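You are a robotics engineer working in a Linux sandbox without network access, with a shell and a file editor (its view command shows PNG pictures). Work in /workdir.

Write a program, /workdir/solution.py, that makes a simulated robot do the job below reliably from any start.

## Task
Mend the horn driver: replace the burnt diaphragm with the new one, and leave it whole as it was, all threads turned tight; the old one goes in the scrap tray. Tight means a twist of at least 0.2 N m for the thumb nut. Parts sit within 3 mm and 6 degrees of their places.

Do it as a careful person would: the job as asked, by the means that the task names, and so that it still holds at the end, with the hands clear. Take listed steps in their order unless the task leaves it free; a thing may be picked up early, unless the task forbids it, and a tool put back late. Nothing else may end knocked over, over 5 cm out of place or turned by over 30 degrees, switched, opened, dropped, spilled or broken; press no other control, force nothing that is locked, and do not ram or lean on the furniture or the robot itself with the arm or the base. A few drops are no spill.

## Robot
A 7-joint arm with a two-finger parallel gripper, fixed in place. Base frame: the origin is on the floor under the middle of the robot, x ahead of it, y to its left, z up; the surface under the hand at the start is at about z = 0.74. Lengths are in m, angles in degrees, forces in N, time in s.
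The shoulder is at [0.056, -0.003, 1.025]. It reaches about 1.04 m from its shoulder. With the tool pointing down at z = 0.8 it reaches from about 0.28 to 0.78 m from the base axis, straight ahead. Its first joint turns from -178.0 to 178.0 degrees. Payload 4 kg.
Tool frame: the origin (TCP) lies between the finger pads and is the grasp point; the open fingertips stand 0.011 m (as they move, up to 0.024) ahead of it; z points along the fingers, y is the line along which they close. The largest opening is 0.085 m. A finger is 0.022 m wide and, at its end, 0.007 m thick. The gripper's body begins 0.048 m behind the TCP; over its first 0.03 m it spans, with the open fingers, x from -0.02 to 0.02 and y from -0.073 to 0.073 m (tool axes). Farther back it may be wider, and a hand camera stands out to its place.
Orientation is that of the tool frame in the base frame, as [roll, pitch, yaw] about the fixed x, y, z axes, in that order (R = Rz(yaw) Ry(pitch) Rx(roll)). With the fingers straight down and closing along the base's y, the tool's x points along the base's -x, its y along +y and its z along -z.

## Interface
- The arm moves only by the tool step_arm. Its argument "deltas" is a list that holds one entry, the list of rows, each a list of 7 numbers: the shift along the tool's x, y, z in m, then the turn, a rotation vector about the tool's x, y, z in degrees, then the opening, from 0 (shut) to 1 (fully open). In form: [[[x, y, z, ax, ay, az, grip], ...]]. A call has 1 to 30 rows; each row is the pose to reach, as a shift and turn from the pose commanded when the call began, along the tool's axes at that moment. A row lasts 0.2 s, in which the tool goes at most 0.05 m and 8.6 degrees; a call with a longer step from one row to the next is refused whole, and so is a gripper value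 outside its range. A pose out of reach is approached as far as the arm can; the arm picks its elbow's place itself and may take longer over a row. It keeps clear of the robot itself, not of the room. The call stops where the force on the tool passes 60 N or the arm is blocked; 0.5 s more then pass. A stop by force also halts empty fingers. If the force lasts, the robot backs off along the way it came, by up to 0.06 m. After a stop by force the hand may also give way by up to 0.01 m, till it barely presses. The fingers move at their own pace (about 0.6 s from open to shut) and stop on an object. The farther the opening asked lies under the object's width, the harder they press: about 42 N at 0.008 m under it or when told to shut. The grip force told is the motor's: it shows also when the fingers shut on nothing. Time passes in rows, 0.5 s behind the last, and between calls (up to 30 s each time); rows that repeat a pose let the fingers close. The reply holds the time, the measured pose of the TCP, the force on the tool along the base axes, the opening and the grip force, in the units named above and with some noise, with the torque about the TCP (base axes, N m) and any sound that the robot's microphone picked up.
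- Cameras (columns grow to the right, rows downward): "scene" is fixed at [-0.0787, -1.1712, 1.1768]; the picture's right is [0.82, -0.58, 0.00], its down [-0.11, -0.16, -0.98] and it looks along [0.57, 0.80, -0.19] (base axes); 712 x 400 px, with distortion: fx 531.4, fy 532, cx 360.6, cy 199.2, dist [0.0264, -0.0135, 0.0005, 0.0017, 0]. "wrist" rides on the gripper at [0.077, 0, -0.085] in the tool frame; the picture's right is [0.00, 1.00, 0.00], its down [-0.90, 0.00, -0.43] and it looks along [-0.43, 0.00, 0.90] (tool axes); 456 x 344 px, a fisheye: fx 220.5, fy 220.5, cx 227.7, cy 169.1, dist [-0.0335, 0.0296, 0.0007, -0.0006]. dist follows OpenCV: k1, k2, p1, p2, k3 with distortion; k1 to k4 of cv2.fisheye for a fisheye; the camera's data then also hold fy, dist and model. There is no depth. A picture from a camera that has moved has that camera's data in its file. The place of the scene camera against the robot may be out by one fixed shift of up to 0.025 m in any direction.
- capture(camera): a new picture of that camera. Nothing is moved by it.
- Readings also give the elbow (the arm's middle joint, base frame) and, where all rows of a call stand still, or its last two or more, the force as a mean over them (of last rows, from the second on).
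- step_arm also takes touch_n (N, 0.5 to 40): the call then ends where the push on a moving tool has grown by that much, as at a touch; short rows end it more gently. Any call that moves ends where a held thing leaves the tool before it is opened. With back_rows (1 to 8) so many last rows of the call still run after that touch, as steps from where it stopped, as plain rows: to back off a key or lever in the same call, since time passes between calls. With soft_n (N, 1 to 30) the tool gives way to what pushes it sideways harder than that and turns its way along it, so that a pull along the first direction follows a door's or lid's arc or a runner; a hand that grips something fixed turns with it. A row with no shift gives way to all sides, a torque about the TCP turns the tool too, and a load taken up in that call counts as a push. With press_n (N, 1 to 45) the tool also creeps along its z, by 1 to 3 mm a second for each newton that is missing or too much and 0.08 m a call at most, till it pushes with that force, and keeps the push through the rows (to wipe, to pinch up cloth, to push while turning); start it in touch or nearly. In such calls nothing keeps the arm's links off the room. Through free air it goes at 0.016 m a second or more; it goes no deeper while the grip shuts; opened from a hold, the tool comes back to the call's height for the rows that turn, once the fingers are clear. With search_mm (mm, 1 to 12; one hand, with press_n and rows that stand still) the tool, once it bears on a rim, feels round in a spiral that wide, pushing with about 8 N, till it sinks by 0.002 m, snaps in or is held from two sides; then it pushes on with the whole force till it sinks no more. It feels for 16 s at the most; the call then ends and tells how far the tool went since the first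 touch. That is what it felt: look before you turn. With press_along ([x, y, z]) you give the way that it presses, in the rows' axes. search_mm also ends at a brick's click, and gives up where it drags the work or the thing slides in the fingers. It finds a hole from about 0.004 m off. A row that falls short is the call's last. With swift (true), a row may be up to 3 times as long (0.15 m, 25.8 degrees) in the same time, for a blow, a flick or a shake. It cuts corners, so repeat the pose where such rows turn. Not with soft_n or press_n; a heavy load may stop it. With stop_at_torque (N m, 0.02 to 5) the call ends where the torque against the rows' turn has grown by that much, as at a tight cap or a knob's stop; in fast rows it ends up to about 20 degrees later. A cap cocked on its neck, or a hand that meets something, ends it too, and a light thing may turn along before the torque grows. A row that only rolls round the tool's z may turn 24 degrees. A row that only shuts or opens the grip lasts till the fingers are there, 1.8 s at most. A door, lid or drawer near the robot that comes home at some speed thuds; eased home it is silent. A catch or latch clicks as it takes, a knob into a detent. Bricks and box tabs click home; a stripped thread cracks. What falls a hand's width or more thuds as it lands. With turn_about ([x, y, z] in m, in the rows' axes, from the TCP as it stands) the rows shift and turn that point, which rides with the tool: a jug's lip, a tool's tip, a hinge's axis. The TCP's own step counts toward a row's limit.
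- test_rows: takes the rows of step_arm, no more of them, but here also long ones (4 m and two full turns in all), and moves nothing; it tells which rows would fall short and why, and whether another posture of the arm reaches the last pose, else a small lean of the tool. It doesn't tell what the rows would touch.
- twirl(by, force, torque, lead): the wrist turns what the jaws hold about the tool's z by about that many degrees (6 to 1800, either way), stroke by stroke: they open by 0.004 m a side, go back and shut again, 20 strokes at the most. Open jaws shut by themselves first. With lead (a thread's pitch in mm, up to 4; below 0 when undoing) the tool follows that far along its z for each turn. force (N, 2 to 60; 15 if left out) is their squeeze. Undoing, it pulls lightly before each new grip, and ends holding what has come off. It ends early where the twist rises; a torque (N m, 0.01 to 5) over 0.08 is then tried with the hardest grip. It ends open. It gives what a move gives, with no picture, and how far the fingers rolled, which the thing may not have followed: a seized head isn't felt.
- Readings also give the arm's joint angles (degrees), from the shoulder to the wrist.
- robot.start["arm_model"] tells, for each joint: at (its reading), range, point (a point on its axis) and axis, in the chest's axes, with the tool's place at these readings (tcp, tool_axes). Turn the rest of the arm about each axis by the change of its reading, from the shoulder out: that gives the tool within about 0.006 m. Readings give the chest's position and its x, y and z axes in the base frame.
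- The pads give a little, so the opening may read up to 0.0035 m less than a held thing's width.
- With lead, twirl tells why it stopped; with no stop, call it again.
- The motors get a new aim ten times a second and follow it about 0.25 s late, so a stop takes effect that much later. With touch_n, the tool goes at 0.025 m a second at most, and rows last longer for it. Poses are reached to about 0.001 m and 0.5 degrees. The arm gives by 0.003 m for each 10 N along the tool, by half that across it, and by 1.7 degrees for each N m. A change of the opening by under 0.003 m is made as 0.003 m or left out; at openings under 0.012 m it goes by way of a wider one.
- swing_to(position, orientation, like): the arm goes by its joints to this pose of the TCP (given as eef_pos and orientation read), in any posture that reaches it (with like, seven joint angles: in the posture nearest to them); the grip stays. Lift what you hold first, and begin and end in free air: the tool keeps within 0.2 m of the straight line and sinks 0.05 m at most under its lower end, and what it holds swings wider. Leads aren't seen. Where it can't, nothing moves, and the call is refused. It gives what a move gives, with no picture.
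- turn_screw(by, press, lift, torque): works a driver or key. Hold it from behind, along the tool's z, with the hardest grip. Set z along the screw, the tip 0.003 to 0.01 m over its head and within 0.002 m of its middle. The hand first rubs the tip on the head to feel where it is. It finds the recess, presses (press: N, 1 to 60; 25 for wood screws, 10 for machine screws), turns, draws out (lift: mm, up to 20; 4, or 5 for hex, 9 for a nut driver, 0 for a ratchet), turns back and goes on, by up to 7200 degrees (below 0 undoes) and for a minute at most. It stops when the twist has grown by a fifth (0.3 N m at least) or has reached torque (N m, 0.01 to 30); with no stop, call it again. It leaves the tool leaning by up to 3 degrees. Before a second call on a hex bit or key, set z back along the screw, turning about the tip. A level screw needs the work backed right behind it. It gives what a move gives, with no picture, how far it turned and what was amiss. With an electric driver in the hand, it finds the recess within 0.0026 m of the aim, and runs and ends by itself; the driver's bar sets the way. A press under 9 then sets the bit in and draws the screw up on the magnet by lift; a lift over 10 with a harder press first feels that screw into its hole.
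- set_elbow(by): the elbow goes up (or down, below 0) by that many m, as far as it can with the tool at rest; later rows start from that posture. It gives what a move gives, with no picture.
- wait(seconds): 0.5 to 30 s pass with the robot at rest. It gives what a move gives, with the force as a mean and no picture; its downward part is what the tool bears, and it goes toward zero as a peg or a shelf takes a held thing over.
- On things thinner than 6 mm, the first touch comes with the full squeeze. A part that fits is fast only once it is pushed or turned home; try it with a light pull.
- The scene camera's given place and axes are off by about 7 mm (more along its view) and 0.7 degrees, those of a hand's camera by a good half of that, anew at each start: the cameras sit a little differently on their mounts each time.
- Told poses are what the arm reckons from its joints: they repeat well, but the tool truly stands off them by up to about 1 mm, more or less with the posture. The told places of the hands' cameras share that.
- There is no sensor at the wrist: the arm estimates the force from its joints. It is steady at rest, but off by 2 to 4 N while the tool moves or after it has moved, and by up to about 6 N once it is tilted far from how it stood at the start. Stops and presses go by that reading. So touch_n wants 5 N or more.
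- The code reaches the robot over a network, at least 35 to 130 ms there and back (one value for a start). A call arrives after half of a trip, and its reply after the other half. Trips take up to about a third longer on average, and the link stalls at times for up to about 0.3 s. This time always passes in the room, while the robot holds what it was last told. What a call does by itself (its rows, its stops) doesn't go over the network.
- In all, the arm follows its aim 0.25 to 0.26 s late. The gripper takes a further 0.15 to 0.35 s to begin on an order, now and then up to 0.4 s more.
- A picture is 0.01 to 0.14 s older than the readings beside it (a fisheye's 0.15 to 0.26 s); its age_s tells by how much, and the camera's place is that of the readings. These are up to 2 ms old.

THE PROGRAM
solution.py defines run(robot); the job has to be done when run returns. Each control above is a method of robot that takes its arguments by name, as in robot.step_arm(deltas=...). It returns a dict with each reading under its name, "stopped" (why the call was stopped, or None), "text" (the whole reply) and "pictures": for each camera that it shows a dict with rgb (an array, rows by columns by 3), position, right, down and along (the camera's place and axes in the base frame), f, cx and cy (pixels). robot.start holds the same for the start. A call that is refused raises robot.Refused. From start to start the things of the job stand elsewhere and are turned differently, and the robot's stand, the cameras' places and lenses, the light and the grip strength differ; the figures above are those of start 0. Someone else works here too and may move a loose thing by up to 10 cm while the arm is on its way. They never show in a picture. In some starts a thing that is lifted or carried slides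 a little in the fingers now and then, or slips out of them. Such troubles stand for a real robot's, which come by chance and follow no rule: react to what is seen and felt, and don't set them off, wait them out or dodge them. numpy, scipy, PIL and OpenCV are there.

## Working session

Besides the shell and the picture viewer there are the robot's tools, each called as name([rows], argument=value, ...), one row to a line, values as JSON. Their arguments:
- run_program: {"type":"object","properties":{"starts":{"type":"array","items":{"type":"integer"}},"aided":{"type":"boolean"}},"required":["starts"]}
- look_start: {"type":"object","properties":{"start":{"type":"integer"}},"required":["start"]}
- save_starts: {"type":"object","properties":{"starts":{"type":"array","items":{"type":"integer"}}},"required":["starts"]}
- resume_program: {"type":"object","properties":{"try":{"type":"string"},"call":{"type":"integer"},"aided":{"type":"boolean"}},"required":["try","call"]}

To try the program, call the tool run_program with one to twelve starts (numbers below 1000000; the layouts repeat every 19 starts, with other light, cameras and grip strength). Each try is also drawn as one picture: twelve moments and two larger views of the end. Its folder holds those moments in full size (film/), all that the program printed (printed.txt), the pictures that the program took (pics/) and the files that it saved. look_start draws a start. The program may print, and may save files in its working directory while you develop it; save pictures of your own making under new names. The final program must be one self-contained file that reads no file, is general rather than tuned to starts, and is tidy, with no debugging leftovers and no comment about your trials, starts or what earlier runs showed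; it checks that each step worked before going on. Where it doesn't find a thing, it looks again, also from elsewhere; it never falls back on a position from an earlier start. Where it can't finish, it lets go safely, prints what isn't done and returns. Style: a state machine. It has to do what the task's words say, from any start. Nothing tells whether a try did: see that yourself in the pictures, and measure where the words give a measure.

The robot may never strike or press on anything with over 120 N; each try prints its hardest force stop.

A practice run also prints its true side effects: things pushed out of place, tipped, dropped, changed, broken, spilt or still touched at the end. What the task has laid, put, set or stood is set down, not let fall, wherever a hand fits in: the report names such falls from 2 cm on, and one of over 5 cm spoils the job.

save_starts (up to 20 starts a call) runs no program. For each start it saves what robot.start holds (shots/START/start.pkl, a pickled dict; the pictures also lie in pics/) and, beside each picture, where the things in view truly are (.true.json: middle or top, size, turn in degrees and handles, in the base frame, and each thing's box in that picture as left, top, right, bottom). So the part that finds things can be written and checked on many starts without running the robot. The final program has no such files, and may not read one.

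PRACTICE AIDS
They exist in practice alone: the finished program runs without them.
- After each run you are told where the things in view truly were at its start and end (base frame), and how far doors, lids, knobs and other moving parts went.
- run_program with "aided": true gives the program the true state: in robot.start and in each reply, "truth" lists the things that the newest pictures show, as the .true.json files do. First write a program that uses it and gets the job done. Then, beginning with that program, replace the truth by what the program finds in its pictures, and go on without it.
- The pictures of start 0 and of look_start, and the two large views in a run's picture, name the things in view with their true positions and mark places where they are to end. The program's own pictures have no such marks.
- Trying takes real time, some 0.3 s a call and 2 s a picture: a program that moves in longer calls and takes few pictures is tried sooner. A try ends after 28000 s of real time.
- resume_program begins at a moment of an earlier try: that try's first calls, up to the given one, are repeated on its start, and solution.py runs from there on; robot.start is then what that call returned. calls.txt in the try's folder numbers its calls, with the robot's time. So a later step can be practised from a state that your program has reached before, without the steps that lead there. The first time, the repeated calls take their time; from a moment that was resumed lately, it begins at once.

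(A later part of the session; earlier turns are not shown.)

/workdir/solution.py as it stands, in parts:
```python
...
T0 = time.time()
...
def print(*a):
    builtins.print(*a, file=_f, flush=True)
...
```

View /tmp/m.png

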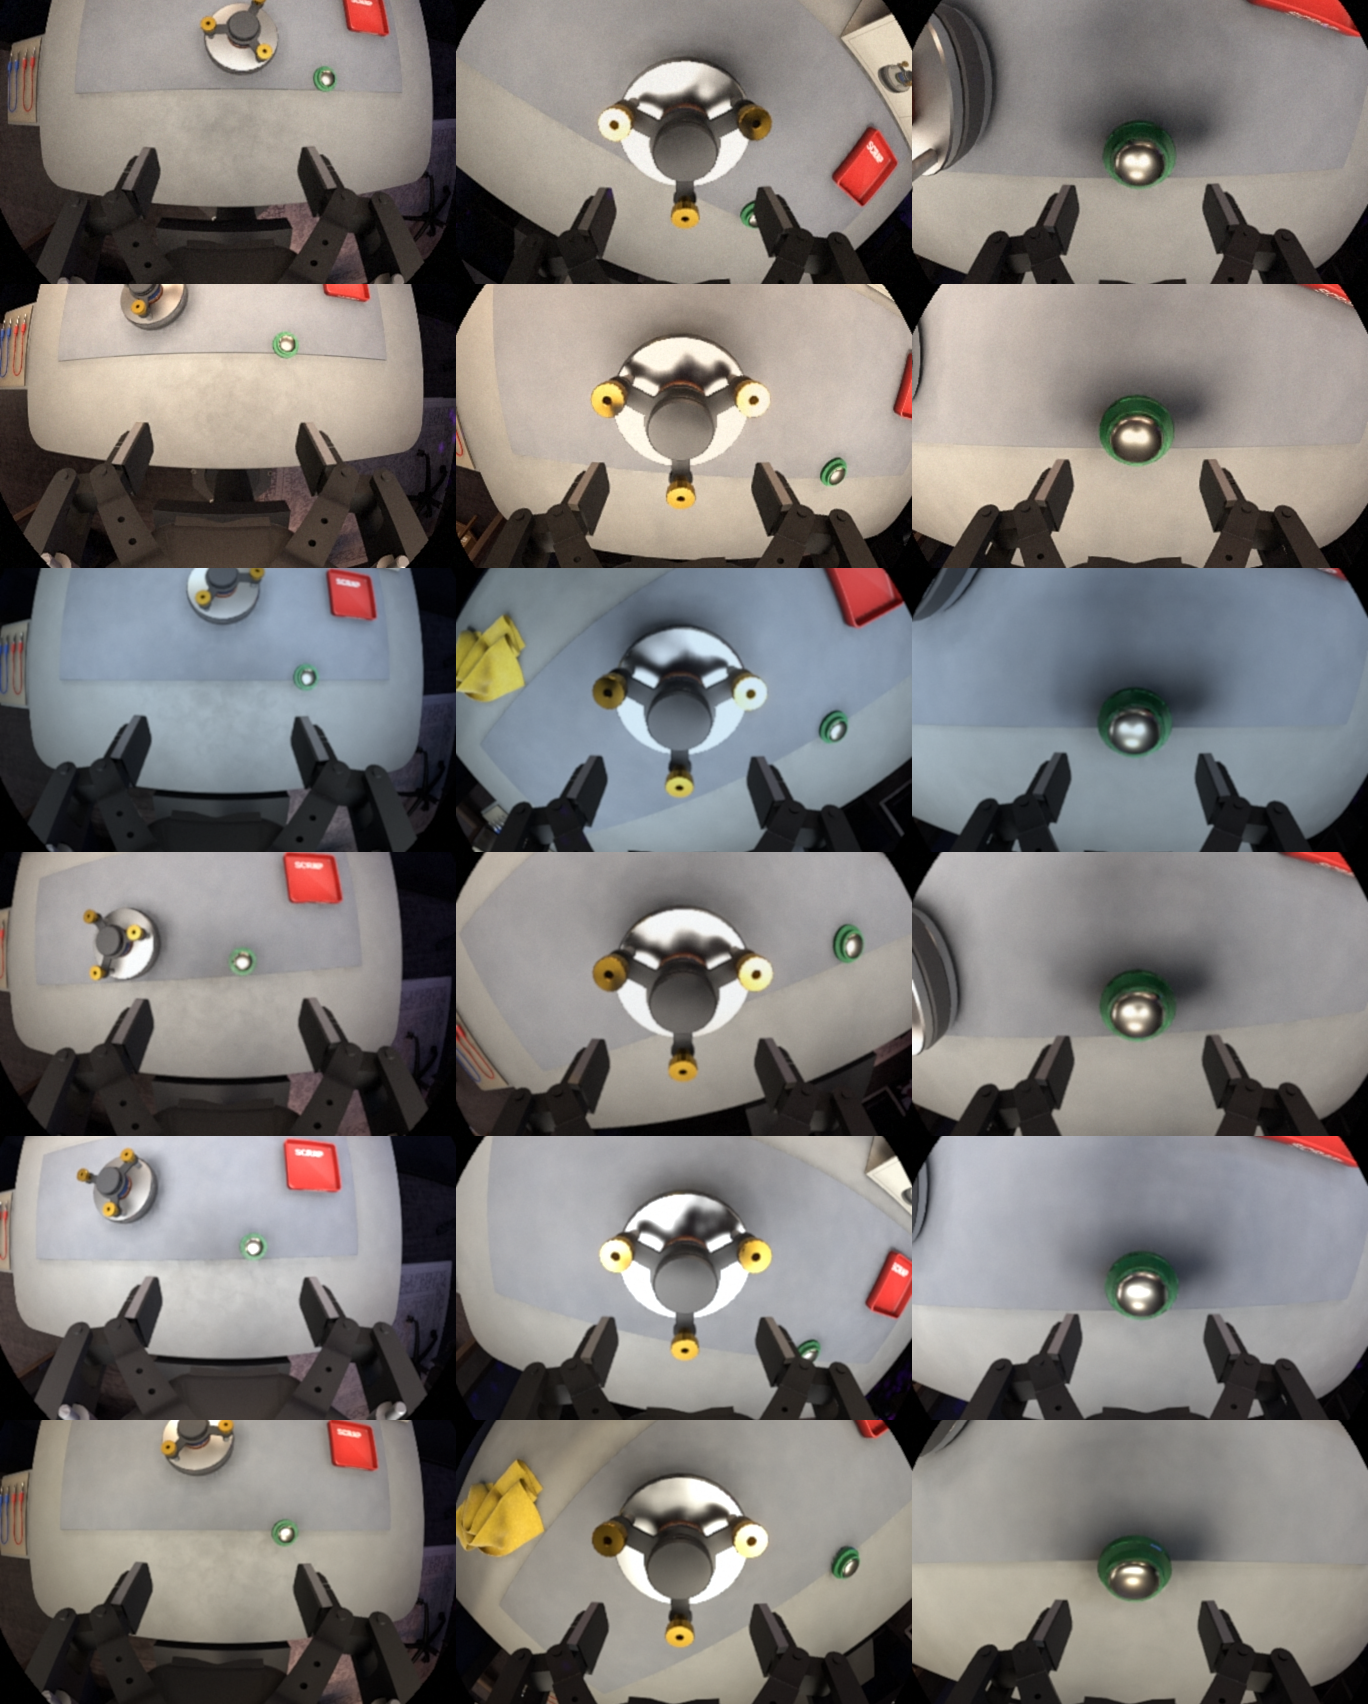

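```bash
cd /workdir; cat > dev/aided.py <<'EOF'
import pickle, time
import numpy as np
from scipy.spatial.transform import Rotation as Rot
_f = open('out.txt', 'w'); T0 = time.time()
def log(*a): print(*a, file=_f, flush=True)
def tip(w): return 0.011 + 0.94 * (np.sqrt(57.15**2 - (w * 500 - 4.9)**2) - 43.0) / 1000
def azimuth(p): return np.degrees(np.arctan2(p[1], p[0] - 0.06))
def wrap(a): return (a + 180) % 360 - 180
def frame(yaw, lean=(0, 0)):
    return Rot.from_rotvec([lean[0], lean[1], 0], degrees=True) * Rot.from_euler('xz', [180, yaw], degrees=True)
def reach_lean(p, limit=0.724):
    az = np.radians(azimuth(p)); out = np.array([np.cos(az), np.sin(az)])
    for t in np.arange(0, 45, 0.5):
        r = np.hypot(p[0] - 0.06, p[1]) - 0.3095 * np.sin(np.radians(t)); h = p[2] + 0.3095 * np.cos(np.radians(t)) - 1.025
        if np.hypot(r, h) <= limit: break
    return np.array([out[1], -out[0]]) * t
class Abort(Exception): pass
class Arm:
    def __init__(s, robot):
        s.robot = robot; s.pics = []; s.truth = {}; s.width = 0.085; s.calls = 0
        s.take(robot.start, 1.0)
    def take(s, r, gain):
        s.r = r; s.p = np.array(r['eef_pos']); s.R = Rot.from_euler('xyz', r['orientation'], degrees=True)
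        if gain >= 1: s.cp, s.cR = s.p.copy(), s.R
        else:
            s.cp = s.cp + gain * (s.p - s.cp); s.cR = Rot.from_rotvec(gain * (s.R * s.cR.inv()).as_rotvec()) * s.cR
        extra = [k for k in r if k not in ('stopped', 'text', 'time_s', 'eef_pos', 'orientation', 'wrist_force', 'torque', 'opening', 'gripper_force', 'joint angles', 'elbow', "joints allow a turn about the tool's z of", 'chest position', 'chest axes', 'truth', 'pictures', 'arm_model', 'mean force')]
        if extra or (r['stopped'] and 'as much as was asked' not in r['stopped']): log('    >>', r['time_s'], {k: r[k] for k in extra}, r['stopped'])
        return r
    def state(s, R=None, p=None):
        R = s.cR if R is None else R; p = s.cp if p is None else p
        z = R.apply([0, 0, -1.0]); ax = np.cross([0, 0, 1], z); n = np.linalg.norm(ax)
        lean = ax[:2] / max(n, 1e-9) * np.degrees(np.arctan2(n, z[2]))
        x = (Rot.from_rotvec([*lean, 0], degrees=True).inv() * R).apply([1, 0, 0])
        ref = azimuth(p) + s.r['joint angles'][6]
        return np.array([*p, ref + wrap(np.degrees(np.arctan2(x[1], x[0])) - ref), *lean])
    def rows(s, poses, gain=0.5, **kw):
        while poses:
            part, poses = poses[:30], poses[30:]
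            rows = [[*map(float, s.cR.inv().apply(p - s.cp)), *map(float, (s.cR.inv() * R).as_rotvec(degrees=True)), s.width / 0.085] for p, R in part]
            for k in range(1, len(rows)):
                w = np.array(rows[k][3:6]); n = np.linalg.norm(w)
                if n > 90 and np.dot(w, rows[k - 1][3:6]) < 0: rows[k][3:6] = map(float, w * (n - 360) / n)
            r = s.robot.step_arm(deltas=[rows], **kw); s.calls += 1
            s.cp, s.cR = part[-1]
            s.take(r, 1.0 if r['stopped'] or np.linalg.norm(np.array(r['eef_pos']) - s.cp) > 0.0025 else gain)
            if r['stopped']: break
        return s.r
    def go(s, *ways, step=0.04, gain=0.5, **kw):
        a = s.state(); poses = []
        for w in ways:
            b = np.array([*w, 0, 0][:6], float)
            ang = (frame(a[3], a[4:]).inv() * frame(a[3], b[4:])).magnitude() * 57.3 + abs(b[3] - a[3])
            n = int(max(1, np.ceil(np.linalg.norm(b[:3] - a[:3]) / step), np.ceil(ang / 8.4)))
            for k in range(1, n + 1):
                q = a + (b - a) * k / n; poses.append((q[:3], frame(q[3], q[4:])))
            a = b
        return s.rows(poses, gain, **kw)
    def raw(s, rows, **kw):
        r = s.robot.step_arm(deltas=[[[*map(float, x)] for x in rows]], **kw); s.calls += 1
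        s.cp = s.cp + s.cR.apply(rows[-1][:3]); s.cR = s.cR * Rot.from_rotvec(rows[-1][3:6], degrees=True)
        return s.take(r, 1.0 if r['stopped'] and 'as much as' not in r['stopped'] else 0.0)
    def grip(s, w):
        s.width = w; return s.raw([[0, 0, 0, 0, 0, 0, w / 0.085]])
    def stroke(s, w, by, dz):
        s.width = w; n = int(np.ceil(abs(by) / 23)); g = w / 0.085
        return s.raw([[0, 0, 0, 0, 0, 0, g]] + [[0, 0, dz * k / n, 0, 0, by * k / n, g] for k in range(1, n + 1)])
    def show(s, tag):
        r = s.r; log(tag, 'call', s.calls, 'real', round(time.time() - T0), 't', r['time_s'], r['eef_pos'], r['orientation'], 'F', r['wrist_force'], 'Tz', r['torque'][2], 'open', r['opening'], r['gripper_force'], 'j', r['joint angles'], 'STOP' if r['stopped'] else '')
    def snap(s, tag, cam='wrist'):
        r = s.robot.capture(camera=cam); s.calls += 1
        s.things = r['truth']
        s.pics.append(dict(tag=tag, cam=cam, pic=r['pictures'][cam], p=s.p.copy(), R=s.R.as_matrix(), truth=r['truth'], opening=s.r['opening'], t=s.r['time_s']))
        for n in {t['name'] for t in r['truth']}: s.truth[n] = [t for t in r['truth'] if t['name'] == n]
    def thing(s, name, near):
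        return min([t for t in s.truth[name] if 'centre' in t], key=lambda t: np.linalg.norm(np.array(t['centre'][:len(near)]) - near))

PARTS = {  # width, height, tips above foot, seat, opening, squeeze
    'thumb nut': (0.025, 0.028, 0.009, 0.851, 0.045, 0.009), 'back cover': (0.054, 0.024, 0.008, 0.839, 0.072, 0.009),
    'felt damper': (0.044, 0.0195, 0.009, 0.8305, 0.062, 0.008), 'clamp ring': (0.0575, 0.017, 0.003, 0.821, 0.074, 0.009),
    'cork gasket': (0.0575, 0.008, 0.002, 0.813, 0.074, 0.009), 'burnt diaphragm': (0.0575, 0.025, 0.002, 0.804, 0.074, 0.009),
    'new diaphragm': (0.0575, 0.025, 0.002, 0.804, 0.074, 0.009)}

def run(robot):
    a = Arm(robot)
    try: job(robot, a)
    except Abort as e: log('ABORT', e)
    finally: pickle.dump(a.pics, open('log.pkl', 'wb'))

def job(robot, a):
    a.take(robot.swing_to(position=[0.50, 0.03, 1.12], orientation=frame(0, (0, -30)).as_euler('xyz', degrees=True).tolist(), like=[0, 0, 0, 95, 0, 60, 0]), 1.0); a.calls += 1
    a.snap('survey')
    nuts = [np.array(t['centre'][:2]) for t in a.truth['thumb nut']]
    mag = a.truth['driver magnet'][0]; c = (np.mean(nuts, 0) * 3 + mag['centre'][:2]) / 4
    th = mag['yaw'] + 90
    studs = [c + 0.06 * np.array([np.cos(np.radians(th + 120 * k)), np.sin(np.radians(th + 120 * k))]) for k in range(3)]
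    az = azimuth(c); Y = min([az + wrap(th + 180 + 120 * k - az) for k in range(3)], key=lambda y: abs(y - az))
    mat = a.truth['grey bench mat'][0]; mc = np.array(mat['centre'][:2]); mR = Rot.from_euler('z', mat['yaw'], degrees=True).as_matrix()[:2, :2]
    nd = np.array(a.truth['new diaphragm'][0]['centre'][:2]); tray = np.array(a.truth['scrap tray'][0].get('top', a.truth['scrap tray'][0].get('centre'))[:2])
    obst = [(c, 0.12), (nd, 0.06), (tray, 0.10)]
    def spot(r):
        best = None
        for u in np.arange(-0.44 + r, 0.44 - r, 0.01):
            for v in np.arange(-0.16 + r, 0.16 - r, 0.01):
                q = mc + mR @ [u, v]
                if np.hypot(q[0] - 0.06, q[1]) > 0.69 or any(np.linalg.norm(q - o) < ro + r for o, ro in obst): continue
                if best is None or np.linalg.norm(q - c) < np.linalg.norm(best - c): best = q
        if best is None: raise Abort('no spot')
        obst.append((best, r - 0.015)); return best
    spots = {n: spot(r) for n, r in [('back cover', 0.085), ('felt damper', 0.05), ('clamp ring', 0.055), ('cork gasket', 0.055), (0, 0.045), (1, 0.045), (2, 0.045)]}
    log('c', c, th, 'Y', Y, {k: np.round(v, 3).tolist() for k, v in spots.items()})
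    Z = 0.915
    def hi(q, yaw, z=Z): return [*q, z, yaw, *reach_lean([*q, z], 0.731)]
    def travel(q, yaw, z, lean=(0, 0), **kw):
        s = a.state()
        return a.go(hi(s[:2], s[3]), hi(q, yaw), [*q, z, yaw, *lean], **kw)
    def in_hand(name):
        t = a.thing(name, a.p); d = a.R.inv().apply(np.array(t['centre']) - a.p)
        log('   hand', name, np.round(d * 1000, 1), 'tilt', t['tilt'], 'yaw', t['yaw'], 'open', a.r['opening'], a.r['gripper_force']); return t
    def holding(name):
        w, sq = PARTS[name][0], PARTS[name][5]
        return a.r['opening'] > w - sq + 0.003 if name != 'felt damper' else a.r['gripper_force'] > 1.0
    def lost(name):
        log('LOST', name); a.show('lost'); a.snap('lost ' + name); a.snap('lost', 'scene'); s = a.state(); a.width = 0.085
        a.go(hi(s[:2], azimuth(s), 1.0)); a.snap('lost high ' + name)
        ts = a.truth[name]; log('   now', ts)
        t = max(ts, key=lambda t: (t['tilt'] > 3, -np.linalg.norm(np.array(t['centre'][:2]) - s[:2]))); q = np.array(t['centre'][:2])
        for dy in (-60, 60):
            a.go(hi(q, azimuth(q) + dy, 0.93), hi(q, azimuth(q) + dy, 0.93 if np.linalg.norm(q - c) < 0.2 else 0.84)); a.snap('lost close ' + name); a.go(hi(q, azimuth(q) + dy, 0.93))
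        if t['tilt'] > 20 or t['foot_top_z'][0] > 0.75: raise Abort('dropped badly')
        return q
    def origin(name, t):
        q = np.array(t['centre'][:2])
        if name == 'back cover': q = q - 0.0153 * np.array([np.cos(np.radians(t['yaw'] + 90)), np.sin(np.radians(t['yaw'] + 90))])
        return q
    def pick(name, q, zfoot=None, yaw=None):
        w, h, dt, seat, wo, sq = PARTS[name]; a.width = wo; lean = np.zeros(2); free = zfoot is None
        if yaw is None:
            d = q - c; yaw = azimuth(q) + wrap(np.degrees(np.arctan2(d[1], d[0])) - azimuth(q))
            yaw = float(np.clip(yaw, azimuth(q) - 120, azimuth(q) + 120))
        for k in range(3):
            travel(q, yaw, 0.83 if free else 0.90); a.snap('over ' + name)
            if not free: break
            t = a.thing(name, q); q2 = origin(name, t); zfoot = t['foot_top_z'][0]; moved = np.linalg.norm(q2 - q); q = q2
            if moved < 0.01: break
            log('MOVED', name, round(moved, 3), t)
        o = np.array([*q, zfoot])
        if free and t['tilt'] > 3:
            e = mR @ [1, 0]; lean = e * np.sign(e[1]) * -t['tilt']; yaw = mat['yaw'] + 90
            o = np.array(t['centre']) - frame(0, lean).apply([0, 0, -h / 2]); travel(q, yaw, 0.83, lean); a.snap('over ' + name)
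        p = o + frame(0, lean).apply([0, 0, -dt - tip(w)])
        a.go([*(p + frame(0, lean).apply([0, 0, -0.015])), yaw, *lean], [*p, yaw, *lean], step=0.02); a.snap('at ' + name); in_hand(name)
        a.grip(w - sq); a.show('shut ' + name); a.snap('shut ' + name); in_hand(name)
        return a.R.inv().apply(o - a.p)[2], yaw
    def carry(name, q, yaw, z, lean=(0, 0)):
        s = a.state()
        r = a.go([*s[:2], min(s[2] + 0.02, Z), *s[3:]], step=0.01)
        if not r['stopped']: r = travel(q, yaw, z, lean)
        if r['stopped'] or not holding(name): return False
        a.snap('carried ' + name); in_hand(name); return True
    def lower(name, z, depth=0.006):
        s = a.state(); a.go([*s[:2], z - depth, *s[3:]], step=0.0015, touch_n=5, gain=0); log('   touch', name, round(a.p[2] - z, 4), bool(a.r['stopped'])); return a.p[2] - z
    def leave(name, z):
        a.grip(PARTS[name][4]); s = a.state(); a.go([*s[:2], z, *s[3:]], step=0.02); a.snap('left ' + name); log('   left', a.thing(name, s[:2]))
    def park(name, key, h, yaw, floor=0.748, lean=(0, 0)):
        while True:
            q = spots[key]
            if name != 'back cover' and key != 'tray':
                d = q - c; yaw = float(np.clip(azimuth(q) + wrap(np.degrees(np.arctan2(d[1], d[0])) - azimuth(q)), azimuth(q) - 120, azimuth(q) + 120))
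            if carry(name, q, yaw, floor + h + 0.012, lean): break
            h, yaw = pick(name, lost(name))
        lower(name, floor + h); leave(name, floor + 0.08)
    def fit(name, q0, q, yaw, rise, yaw0=None):
        while True:
            h, _ = pick(name, q0, yaw=yaw0); seat = PARTS[name][3]
            if carry(name, q, yaw, seat + h + rise): break
            q0 = lost(name)
        t = a.thing(name, a.p); e = origin(name, t) - a.p[:2]
        if np.linalg.norm(e) > 0.0012: log('   correct', e); a.go([*(q - e), a.cp[2], yaw])
        if lower(name, seat + h) > 0.0025:
            a.take(robot.step_arm(deltas=[[[0, 0, 0, 0, 0, 0, a.width / 0.085]] * 3], press_n=8, search_mm=3), 1.0); a.calls += 1; log('   search', round(a.p[2] - seat - h, 4))
        a.snap('seated ' + name); in_hand(name)
    a.go(hi(c, Y, 0.96)); a.snap('cal')
    for dy in (90, 0, -90): a.go(hi(c, Y + dy, 0.925)); a.snap('cal')
    for k, q in enumerate(studs):
        a.width = 0.045; y = azimuth(q) - 160
        travel(q, y, 0.90); a.snap('over nut'); a.go([*q, 0.878, y], step=0.015); a.show('at nut')
        for i in range(7):
            a.stroke(0.016, -320, -320 / 360e3); a.show('undo')
            if i < 6: a.stroke(0.034, 320, 0)
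        s = a.state(); h = a.p[2] - 0.851; a.snap('free nut'); in_hand('thumb nut')
        a.go([*s[:2], s[2] + 0.004, s[3]], step=0.002, touch_n=6); a.show('pull')
        if a.r['stopped']: raise Abort('nut still on')
        park('thumb nut', k, h, s[3])
    for name in ('back cover', 'felt damper', 'clamp ring', 'cork gasket', 'burnt diaphragm'):
        h, yaw = pick(name, c, PARTS[name][3], Y)
        if name == 'burnt diaphragm':
            a.snap('tray', 'scene'); t = a.truth['scrap tray'][0]; tray = np.array(t.get('top', t.get('centre'))[:2])
            q = tray + [-0.008, 0.02]; spots['tray'] = q; lean = reach_lean([*q, 0.80], 0.728); log('tray lean', lean)
            park(name, 'tray', h, -90, 0.752, lean)
        else: park(name, name, h, yaw)
    a.width = 0.074; travel(c, Y, 0.90); a.snap('bare')
    for name, rise in [('new diaphragm', 0.014), ('cork gasket', 0.020), ('clamp ring', 0.014), ('felt damper', 0.014), ('back cover', 0.025)]:
        fit(name, nd if name == 'new diaphragm' else spots[name], c, Y, rise, Y if name == 'back cover' else None)
        leave(name, 0.90)
    for k, q in enumerate(studs):
        y = azimuth(q) + 160
        fit('thumb nut', spots[k], q, y, 0.013)
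        a.raw([[0, 0, 0.001, 0, 0, 0, a.width / 0.085]])
        for i in range(7):
            a.stroke(0.016, 320, 320 / 360e3 if i < 6 else 0.0005); a.show('do')
            if i in (0, 6): a.snap('turned nut'); in_hand('thumb nut')
            a.stroke(0.034, -320 if i < 6 else -160, 0)
        a.take(robot.twirl(by=400, force=20, torque=0.3, lead=1.0), 1.0); a.calls += 1; a.show('twirl'); a.width = 0.045
        s = a.state(); a.go([*s[:2], 0.903, s[3]], step=0.02); a.snap('tight nut'); log('   tight', a.thing('thumb nut', q))
    a.go(hi(c, Y, 0.925)); a.snap('end'); a.go(hi(c, Y, 1.0)); a.snap('end', 'scene'); a.show('end')
EOF
cp dev/aided.py solution.py; python3 -c "
import sys; sys.path.insert(0,'dev'); import os; os.chdir('/tmp')
from aided import *
print(frame(0,(0,-30)).apply([0,0,1]), reach_lean([0.75,-0.27,0.8]), frame(0,reach_lean([0.75,-0.27,0.8])).apply([0,0,1]), frame(0,(0,-14)).apply([0,0,-1]))
w=np.array([0,0,-300.]); print(Rot.from_rotvec(w,degrees=True).as_rotvec(degrees=True))
"
```

```text
Traceback (most recent call last):
  File "<string>", line 3, in <module>
    from aided import *
ModuleNotFoundError: No module named 'aided'
```

```bash
cd /workdir && ls . dev runs && cat dev/aided.py
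```

```text
.:
dev
pics
runs
shots
solution.py
start0

dev:
aided.py
base.py
e1.py
e2.py
e3.py
e4.py
e5.py
e6.py
e7.py
e8.py
e9.py
mont.py

runs:
002_start1
003_start1
004_start1
005_start1
005_start14
005_start2
005_start8
006_start1
007_start1
008_start1
009_start1
010_start1
011_start1
012_start0
012_start10
012_start13
012_start14
012_start16
012_start17
012_start18
012_start3
012_start4
012_start5
012_start6
012_start8
import pickle, time
import numpy as np
from scipy.spatial.transform import Rotation as Rot
_f = open('out.txt', 'w'); T0 = time.time()
def log(*a): print(*a, file=_f, flush=True)
def tip(w): return 0.011 + 0.94 * (np.sqrt(57.15**2 - (w * 500 - 4.9)**2) - 43.0) / 1000
def azimuth(p): return np.degrees(np.arctan2(p[1], p[0] - 0.06))
def wrap(a): return (a + 180) % 360 - 180
def frame(yaw, lean=(0, 0)):
    return Rot.from_rotvec([lean[0], lean[1], 0], degrees=True) * Rot.from_euler('xz', [180, yaw], degrees=True)
def reach_lean(p, limit=0.724):
    az = np.radians(azimuth(p)); out = np.array([np.cos(az), np.sin(az)])
    for t in np.arange(0, 45, 0.5):
        r = np.hypot(p[0] - 0.06, p[1]) - 0.3095 * np.sin(np.radians(t)); h = p[2] + 0.3095 * np.cos(np.radians(t)) - 1.025
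        if np.hypot(r, h) <= limit: break
    return np.array([out[1], -out[0]]) * t
class Abort(Exception): pass
class Arm:
    def __init__(s, robot):
        s.robot = robot; s.pics = []; s.truth = {}; s.width = 0.085; s.calls = 0
        s.take(robot.start, 1.0)
    def take(s, r, gain):
        s.r = r; s.p = np.array(r['eef_pos']); s.R = Rot.from_euler('xyz', r['orientation'], degrees=True)
        if gain >= 1: s.cp, s.cR = s.p.copy(), s.R
        else:
            s.cp = s.cp + gain * (s.p - s.cp); s.cR = Rot.from_rotvec(gain * (s.R * s.cR.inv()).as_rotvec()) * s.cR
        extra = [k for k in r if k not in ('stopped', 'text', 'time_s', 'eef_pos', 'orientation', 'wrist_force', 'torque', 'opening', 'gripper_force', 'joint angles', 'elbow', "joints allow a turn about the tool's z of", 'chest position', 'chest axes', 'truth', 'pictures', 'arm_model', 'mean force')]
        if extra or (r['stopped'] and 'as much as was asked' not in r['stopped']): log('    >>', r['time_s'], {k: r[k] for k in extra}, r['stopped'])
        return r
    def state(s, R=None, p=None):
        R = s.cR if R is None else R; p = s.cp if p is None else p
        z = R.apply([0, 0, -1.0]); ax = np.cross([0, 0, 1], z); n = np.linalg.norm(ax)
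        lean = ax[:2] / max(n, 1e-9) * np.degrees(np.arctan2(n, z[2]))
        x = (Rot.from_rotvec([*lean, 0], degrees=True).inv() * R).apply([1, 0, 0])
        ref = azimuth(p) + s.r['joint angles'][6]
        return np.array([*p, ref + wrap(np.degrees(np.arctan2(x[1], x[0])) - ref), *lean])
    def rows(s, poses, gain=0.5, **kw):
        while poses:
            part, poses = poses[:30], poses[30:]
            rows = [[*map(float, s.cR.inv().apply(p - s.cp)), *map(float, (s.cR.inv() * R).as_rotvec(degrees=True)), s.width / 0.085] for p, R in part]
            for k in range(1, len(rows)):
                w = np.array(rows[k][3:6]); n = np.linalg.norm(w)
                if n > 90 and np.dot(w, rows[k - 1][3:6]) < 0: rows[k][3:6] = map(float, w * (n - 360) / n)
            r = s.robot.step_arm(deltas=[rows], **kw); s.calls += 1
            s.cp, s.cR = part[-1]
            s.take(r, 1.0 if r['stopped'] or np.linalg.norm(np.array(r['eef_pos']) - s.cp) > 0.0025 else gain)
            if r['stopped']: break
        return s.r
    def go(s, *ways, step=0.04, gain=0.5, **kw):
        a = s.state(); poses = []
        for w in ways:
            b = np.array([*w, 0, 0][:6], float)
            ang = (frame(a[3], a[4:]).inv() * frame(a[3], b[4:])).magnitude() * 57.3 + abs(b[3] - a[3])
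            n = int(max(1, np.ceil(np.linalg.norm(b[:3] - a[:3]) / step), np.ceil(ang / 8.4)))
            for k in range(1, n + 1):
                q = a + (b - a) * k / n; poses.append((q[:3], frame(q[3], q[4:])))
            a = b
        return s.rows(poses, gain, **kw)
    def raw(s, rows, **kw):
        r = s.robot.step_arm(deltas=[[[*map(float, x)] for x in rows]], **kw); s.calls += 1
        s.cp = s.cp + s.cR.apply(rows[-1][:3]); s.cR = s.cR * Rot.from_rotvec(rows[-1][3:6], degrees=True)
        return s.take(r, 1.0 if r['stopped'] and 'as much as' not in r['stopped'] else 0.0)
    def grip(s, w):
        s.width = w; return s.raw([[0, 0, 0, 0, 0, 0, w / 0.085]])
    def stroke(s, w, by, dz):
        s.width = w; n = int(np.ceil(abs(by) / 23)); g = w / 0.085
        return s.raw([[0, 0, 0, 0, 0, 0, g]] + [[0, 0, dz * k / n, 0, 0, by * k / n, g] for k in range(1, n + 1)])
    def show(s, tag):
        r = s.r; log(tag, 'call', s.calls, 'real', round(time.time() - T0), 't', r['time_s'], r['eef_pos'], r['orientation'], 'F', r['wrist_force'], 'Tz', r['torque'][2], 'open', r['opening'], r['gripper_force'], 'j', r['joint angles'], 'STOP' if r['stopped'] else '')
    def snap(s, tag, cam='wrist'):
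        r = s.robot.capture(camera=cam); s.calls += 1
        s.things = r['truth']
        s.pics.append(dict(tag=tag, cam=cam, pic=r['pictures'][cam], p=s.p.copy(), R=s.R.as_matrix(), truth=r['truth'], opening=s.r['opening'], t=s.r['time_s']))
        for n in {t['name'] for t in r['truth']}: s.truth[n] = [t for t in r['truth'] if t['name'] == n]
    def thing(s, name, near):
        return min([t for t in s.truth[name] if 'centre' in t], key=lambda t: np.linalg.norm(np.array(t['centre'][:len(near)]) - near))

PARTS = {  # width, height, tips above foot, seat, opening, squeeze
    'thumb nut': (0.025, 0.028, 0.009, 0.851, 0.045, 0.009), 'back cover': (0.054, 0.024, 0.008, 0.839, 0.072, 0.009),
    'felt damper': (0.044, 0.0195, 0.009, 0.8305, 0.062, 0.008), 'clamp ring': (0.0575, 0.017, 0.003, 0.821, 0.074, 0.009),
    'cork gasket': (0.0575, 0.008, 0.002, 0.813, 0.074, 0.009), 'burnt diaphragm': (0.0575, 0.025, 0.002, 0.804, 0.074, 0.009),
    'new diaphragm': (0.0575, 0.025, 0.002, 0.804, 0.074, 0.009)}

def run(robot):
    a = Arm(robot)
    try: job(robot, a)
    except Abort as e: log('ABORT', e)
    finally: pickle.dump(a.pics, open('log.pkl', 'wb'))

def job(robot, a):
    a.take(robot.swing_to(position=[0.50, 0.03, 1.12], orientation=frame(0, (0, -30)).as_euler('xyz', degrees=True).tolist(), like=[0, 0, 0, 95, 0, 60, 0]), 1.0); a.calls += 1
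    a.snap('survey')
    nuts = [np.array(t['centre'][:2]) for t in a.truth['thumb nut']]
    mag = a.truth['driver magnet'][0]; c = (np.mean(nuts, 0) * 3 + mag['centre'][:2]) / 4
    th = mag['yaw'] + 90
    studs = [c + 0.06 * np.array([np.cos(np.radians(th + 120 * k)), np.sin(np.radians(th + 120 * k))]) for k in range(3)]
    az = azimuth(c); Y = min([az + wrap(th + 180 + 120 * k - az) for k in range(3)], key=lambda y: abs(y - az))
    mat = a.truth['grey bench mat'][0]; mc = np.array(mat['centre'][:2]); mR = Rot.from_euler('z', mat['yaw'], degrees=True).as_matrix()[:2, :2]
    nd = np.array(a.truth['new diaphragm'][0]['centre'][:2]); tray = np.array(a.truth['scrap tray'][0].get('top', a.truth['scrap tray'][0].get('centre'))[:2])
    obst = [(c, 0.12), (nd, 0.06), (tray, 0.10)]
    def spot(r):
        best = None
        for u in np.arange(-0.44 + r, 0.44 - r, 0.01):
            for v in np.arange(-0.16 + r, 0.16 - r, 0.01):
                q = mc + mR @ [u, v]
                if np.hypot(q[0] - 0.06, q[1]) > 0.69 or any(np.linalg.norm(q - o) < ro + r for o, ro in obst): continue
                if best is None or np.linalg.norm(q - c) < np.linalg.norm(best - c): best = q
        if best is None: raise Abort('no spot')
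        obst.append((best, r - 0.015)); return best
    spots = {n: spot(r) for n, r in [('back cover', 0.085), ('felt damper', 0.05), ('clamp ring', 0.055), ('cork gasket', 0.055), (0, 0.045), (1, 0.045), (2, 0.045)]}
    log('c', c, th, 'Y', Y, {k: np.round(v, 3).tolist() for k, v in spots.items()})
    Z = 0.915
    def hi(q, yaw, z=Z): return [*q, z, yaw, *reach_lean([*q, z], 0.731)]
    def travel(q, yaw, z, lean=(0, 0), **kw):
        s = a.state()
        return a.go(hi(s[:2], s[3]), hi(q, yaw), [*q, z, yaw, *lean], **kw)
    def in_hand(name):
        t = a.thing(name, a.p); d = a.R.inv().apply(np.array(t['centre']) - a.p)
        log('   hand', name, np.round(d * 1000, 1), 'tilt', t['tilt'], 'yaw', t['yaw'], 'open', a.r['opening'], a.r['gripper_force']); return t
    def holding(name):
        w, sq = PARTS[name][0], PARTS[name][5]
        return a.r['opening'] > w - sq + 0.003 if name != 'felt damper' else a.r['gripper_force'] > 1.0
    def lost(name):
        log('LOST', name); a.show('lost'); a.snap('lost ' + name); a.snap('lost', 'scene'); s = a.state(); a.width = 0.085
        a.go(hi(s[:2], azimuth(s), 1.0)); a.snap('lost high ' + name)
        ts = a.truth[name]; log('   now', ts)
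        t = max(ts, key=lambda t: (t['tilt'] > 3, -np.linalg.norm(np.array(t['centre'][:2]) - s[:2]))); q = np.array(t['centre'][:2])
        for dy in (-60, 60):
            a.go(hi(q, azimuth(q) + dy, 0.93), hi(q, azimuth(q) + dy, 0.93 if np.linalg.norm(q - c) < 0.2 else 0.84)); a.snap('lost close ' + name); a.go(hi(q, azimuth(q) + dy, 0.93))
        if t['tilt'] > 20 or t['foot_top_z'][0] > 0.75: raise Abort('dropped badly')
        return q
    def origin(name, t):
        q = np.array(t['centre'][:2])
        if name == 'back cover': q = q - 0.0153 * np.array([np.cos(np.radians(t['yaw'] + 90)), np.sin(np.radians(t['yaw'] + 90))])
        return q
    def pick(name, q, zfoot=None, yaw=None):
        w, h, dt, seat, wo, sq = PARTS[name]; a.width = wo; lean = np.zeros(2); free = zfoot is None
        if yaw is None:
            d = q - c; yaw = azimuth(q) + wrap(np.degrees(np.arctan2(d[1], d[0])) - azimuth(q))
            yaw = float(np.clip(yaw, azimuth(q) - 120, azimuth(q) + 120))
        for k in range(3):
            travel(q, yaw, 0.83 if free else 0.90); a.snap('over ' + name)
            if not free: break
            t = a.thing(name, q); q2 = origin(name, t); zfoot = t['foot_top_z'][0]; moved = np.linalg.norm(q2 - q); q = q2
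            if moved < 0.01: break
            log('MOVED', name, round(moved, 3), t)
        o = np.array([*q, zfoot])
        if free and t['tilt'] > 3:
            e = mR @ [1, 0]; lean = e * np.sign(e[1]) * -t['tilt']; yaw = mat['yaw'] + 90
            o = np.array(t['centre']) - frame(0, lean).apply([0, 0, -h / 2]); travel(q, yaw, 0.83, lean); a.snap('over ' + name)
        p = o + frame(0, lean).apply([0, 0, -dt - tip(w)])
        a.go([*(p + frame(0, lean).apply([0, 0, -0.015])), yaw, *lean], [*p, yaw, *lean], step=0.02); a.snap('at ' + name); in_hand(name)
        a.grip(w - sq); a.show('shut ' + name); a.snap('shut ' + name); in_hand(name)
        return a.R.inv().apply(o - a.p)[2], yaw
    def carry(name, q, yaw, z, lean=(0, 0)):
        s = a.state()
        r = a.go([*s[:2], min(s[2] + 0.02, Z), *s[3:]], step=0.01)
        if not r['stopped']: r = travel(q, yaw, z, lean)
        if r['stopped'] or not holding(name): return False
        a.snap('carried ' + name); in_hand(name); return True
    def lower(name, z, depth=0.006):
        s = a.state(); a.go([*s[:2], z - depth, *s[3:]], step=0.0015, touch_n=5, gain=0); log('   touch', name, round(a.p[2] - z, 4), bool(a.r['stopped'])); return a.p[2] - z
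    def leave(name, z):
        a.grip(PARTS[name][4]); s = a.state(); a.go([*s[:2], z, *s[3:]], step=0.02); a.snap('left ' + name); log('   left', a.thing(name, s[:2]))
    def park(name, key, h, yaw, floor=0.748, lean=(0, 0)):
        while True:
            q = spots[key]
            if name != 'back cover' and key != 'tray':
                d = q - c; yaw = float(np.clip(azimuth(q) + wrap(np.degrees(np.arctan2(d[1], d[0])) - azimuth(q)), azimuth(q) - 120, azimuth(q) + 120))
            if carry(name, q, yaw, floor + h + 0.012, lean): break
            h, yaw = pick(name, lost(name))
        lower(name, floor + h); leave(name, floor + 0.08)
    def fit(name, q0, q, yaw, rise, yaw0=None):
        while True:
            h, _ = pick(name, q0, yaw=yaw0); seat = PARTS[name][3]
            if carry(name, q, yaw, seat + h + rise): break
            q0 = lost(name)
        t = a.thing(name, a.p); e = origin(name, t) - a.p[:2]
        if np.linalg.norm(e) > 0.0012: log('   correct', e); a.go([*(q - e), a.cp[2], yaw])
        if lower(name, seat + h) > 0.0025:
            a.take(robot.step_arm(deltas=[[[0, 0, 0, 0, 0, 0, a.width / 0.085]] * 3], press_n=8, search_mm=3), 1.0); a.calls += 1; log('   search', round(a.p[2] - seat - h, 4))
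        a.snap('seated ' + name); in_hand(name)
    a.go(hi(c, Y, 0.96)); a.snap('cal')
    for dy in (90, 0, -90): a.go(hi(c, Y + dy, 0.925)); a.snap('cal')
    for k, q in enumerate(studs):
        a.width = 0.045; y = azimuth(q) - 160
        travel(q, y, 0.90); a.snap('over nut'); a.go([*q, 0.878, y], step=0.015); a.show('at nut')
        for i in range(7):
            a.stroke(0.016, -320, -320 / 360e3); a.show('undo')
            if i < 6: a.stroke(0.034, 320, 0)
        s = a.state(); h = a.p[2] - 0.851; a.snap('free nut'); in_hand('thumb nut')
        a.go([*s[:2], s[2] + 0.004, s[3]], step=0.002, touch_n=6); a.show('pull')
        if a.r['stopped']: raise Abort('nut still on')
        park('thumb nut', k, h, s[3])
    for name in ('back cover', 'felt damper', 'clamp ring', 'cork gasket', 'burnt diaphragm'):
        h, yaw = pick(name, c, PARTS[name][3], Y)
        if name == 'burnt diaphragm':
            a.snap('tray', 'scene'); t = a.truth['scrap tray'][0]; tray = np.array(t.get('top', t.get('centre'))[:2])
            q = tray + [-0.008, 0.02]; spots['tray'] = q; lean = reach_lean([*q, 0.80], 0.728); log('tray lean', lean)
            park(name, 'tray', h, -90, 0.752, lean)
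        else: park(name, name, h, yaw)
    a.width = 0.074; travel(c, Y, 0.90); a.snap('bare')
    for name, rise in [('new diaphragm', 0.014), ('cork gasket', 0.020), ('clamp ring', 0.014), ('felt damper', 0.014), ('back cover', 0.025)]:
        fit(name, nd if name == 'new diaphragm' else spots[name], c, Y, rise, Y if name == 'back cover' else None)
        leave(name, 0.90)
    for k, q in enumerate(studs):
        y = azimuth(q) + 160
        fit('thumb nut', spots[k], q, y, 0.013)
        a.raw([[0, 0, 0.001, 0, 0, 0, a.width / 0.085]])
        for i in range(7):
            a.stroke(0.016, 320, 320 / 360e3 if i < 6 else 0.0005); a.show('do')
            if i in (0, 6): a.snap('turned nut'); in_hand('thumb nut')
            a.stroke(0.034, -320 if i < 6 else -160, 0)
        a.take(robot.twirl(by=400, force=20, torque=0.3, lead=1.0), 1.0); a.calls += 1; a.show('twirl'); a.width = 0.045
        s = a.state(); a.go([*s[:2], 0.903, s[3]], step=0.02); a.snap('tight nut'); log('   tight', a.thing('thumb nut', q))
    a.go(hi(c, Y, 0.925)); a.snap('end'); a.go(hi(c, Y, 1.0)); a.snap('end', 'scene'); a.show('end')
```

```bash
cd /workdir && cat dev/mont.py && python3 -c "
import json;d=json.load(open('shots/1/pics/000_scene.true.json'));print(json.dumps(d)[:3500])"; ls shots/1/pics; cat shots/1/pics/000_wrist.json
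```

```text
import sys, pickle, numpy as np, cv2
def montage(ims, cols, path, scale=1.0):
    ims=[cv2.resize(i,None,fx=scale,fy=scale,interpolation=cv2.INTER_CUBIC if scale>1 else cv2.INTER_AREA) if scale!=1 else i for i in ims]
    h=max(i.shape[0] for i in ims); w=max(i.shape[1] for i in ims)
    rows=(len(ims)+cols-1)//cols
    W=np.zeros((rows*h,cols*w,3),np.uint8)
    for k,i in enumerate(ims): W[k//cols*h:k//cols*h+i.shape[0],k%cols*w:k%cols*w+i.shape[1]]=i
    cv2.imwrite(path,W[...,::-1])
if __name__=='__main__':
    L=pickle.load(open(sys.argv[1]+'/log.pkl','rb'))
    idx=eval(sys.argv[2]); cols=int(sys.argv[3]); sc=float(sys.argv[4])
    crop=eval(sys.argv[5]) if len(sys.argv)>5 else None
    ims=[]
    for i in idx:
        im=L[i]['pic']['rgb'].copy()
        if crop: im=im[crop[1]:crop[3],crop[0]:crop[2]].copy()
        im=cv2.resize(im,None,fx=sc,fy=sc,interpolation=cv2.INTER_CUBIC)
        cv2.putText(im,f"{i} {L[i]['tag']}",(3,14),0,0.5,(255,255,0),1)
        ims.append(im)
    montage(ims,cols,'/tmp/m.png')
{"time_s": 0.0, "things": [{"name": "driver magnet", "centre": [0.575, -0.025, 0.803], "size": [0.152, 0.152, 0.111], "yaw": -105.0, "tilt": 0, "foot_top_z": [0.748, 0.859], "box": [275, 229, 353, 289]}, {"name": "new diaphragm", "centre": [0.54, -0.18, 0.76], "size": [0.058, 0.057, 0.025], "yaw": -90.0, "tilt": 0, "foot_top_z": [0.748, 0.773], "box": [310, 292, 344, 315]}, {"name": "cork gasket", "centre": [0.575, -0.025, 0.817], "size": [0.058, 0.057, 0.008], "yaw": -105.0, "tilt": 0, "foot_top_z": [0.813, 0.821], "box": [304, 241, 328, 249]}, {"name": "clamp ring", "centre": [0.575, -0.025, 0.829], "size": [0.058, 0.057, 0.017], "yaw": -105.0, "tilt": 0, "foot_top_z": [0.821, 0.838], "box": [303, 233, 328, 245]}, {"name": "back cover", "centre":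 [0.589, -0.029, 0.851], "size": [0.127, 0.114, 0.024], "yaw": -105.0, "tilt": 0, "foot_top_z": [0.839, 0.863], "box": [290, 217, 349, 242]}, {"name": "thumb nut", "centre": [0.633, -0.04, 0.859], "size": [0.026, 0.025, 0.028], "yaw": -105.0, "tilt": 0, "foot_top_z": [0.845, 0.873], "box": [336, 212, 350, 228]}, {"name": "thumb nut", "centre": [0.559, 0.033, 0.859], "size": [0.026, 0.025, 0.028], "yaw": -105.0, "tilt": 0, "foot_top_z": [0.845, 0.873], "box": [288, 209, 302, 222]}, {"name": "thumb nut", "centre": [0.532, -0.067, 0.859], "size": [0.026, 0.025, 0.028], "yaw": -105.0, "tilt": 0, "foot_top_z": [0.845, 0.873], "box": [292, 221, 306, 238]}, {"name": "burnt diaphragm", "centre": [0.575, -0.025, 0.816], "size": [0.058, 0.057, 0.025], "yaw": -105.0, "tilt": 0, "foot_top_z": [0.804, 0.829], "box": [304, 245, 328, 254]}, {"name": "scrap tray", "top": [0.665, -0.33, 0.752], "size": [0.122, 0.112], "yaw": -90.0}]}
000_scene.json
000_scene.png
000_scene.true.json
000_wrist.json
000_wrist.png
000_wrist.true.json
{"position": [0.349, -0.174, 1.2216], "right": [-0.0002, 1.0, 0.0008], "down": [0.9024, -0.0002, 0.4309], "along": [0.4309, 0.0008, -0.9024], "f": 220.5, "cx": 227.7, "cy": 169.1, "fy": 220.5, "dist": [-0.0335, 0.0296, 0.0007, -0.0006], "model": "fisheye", "age_s": 0.206}
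```

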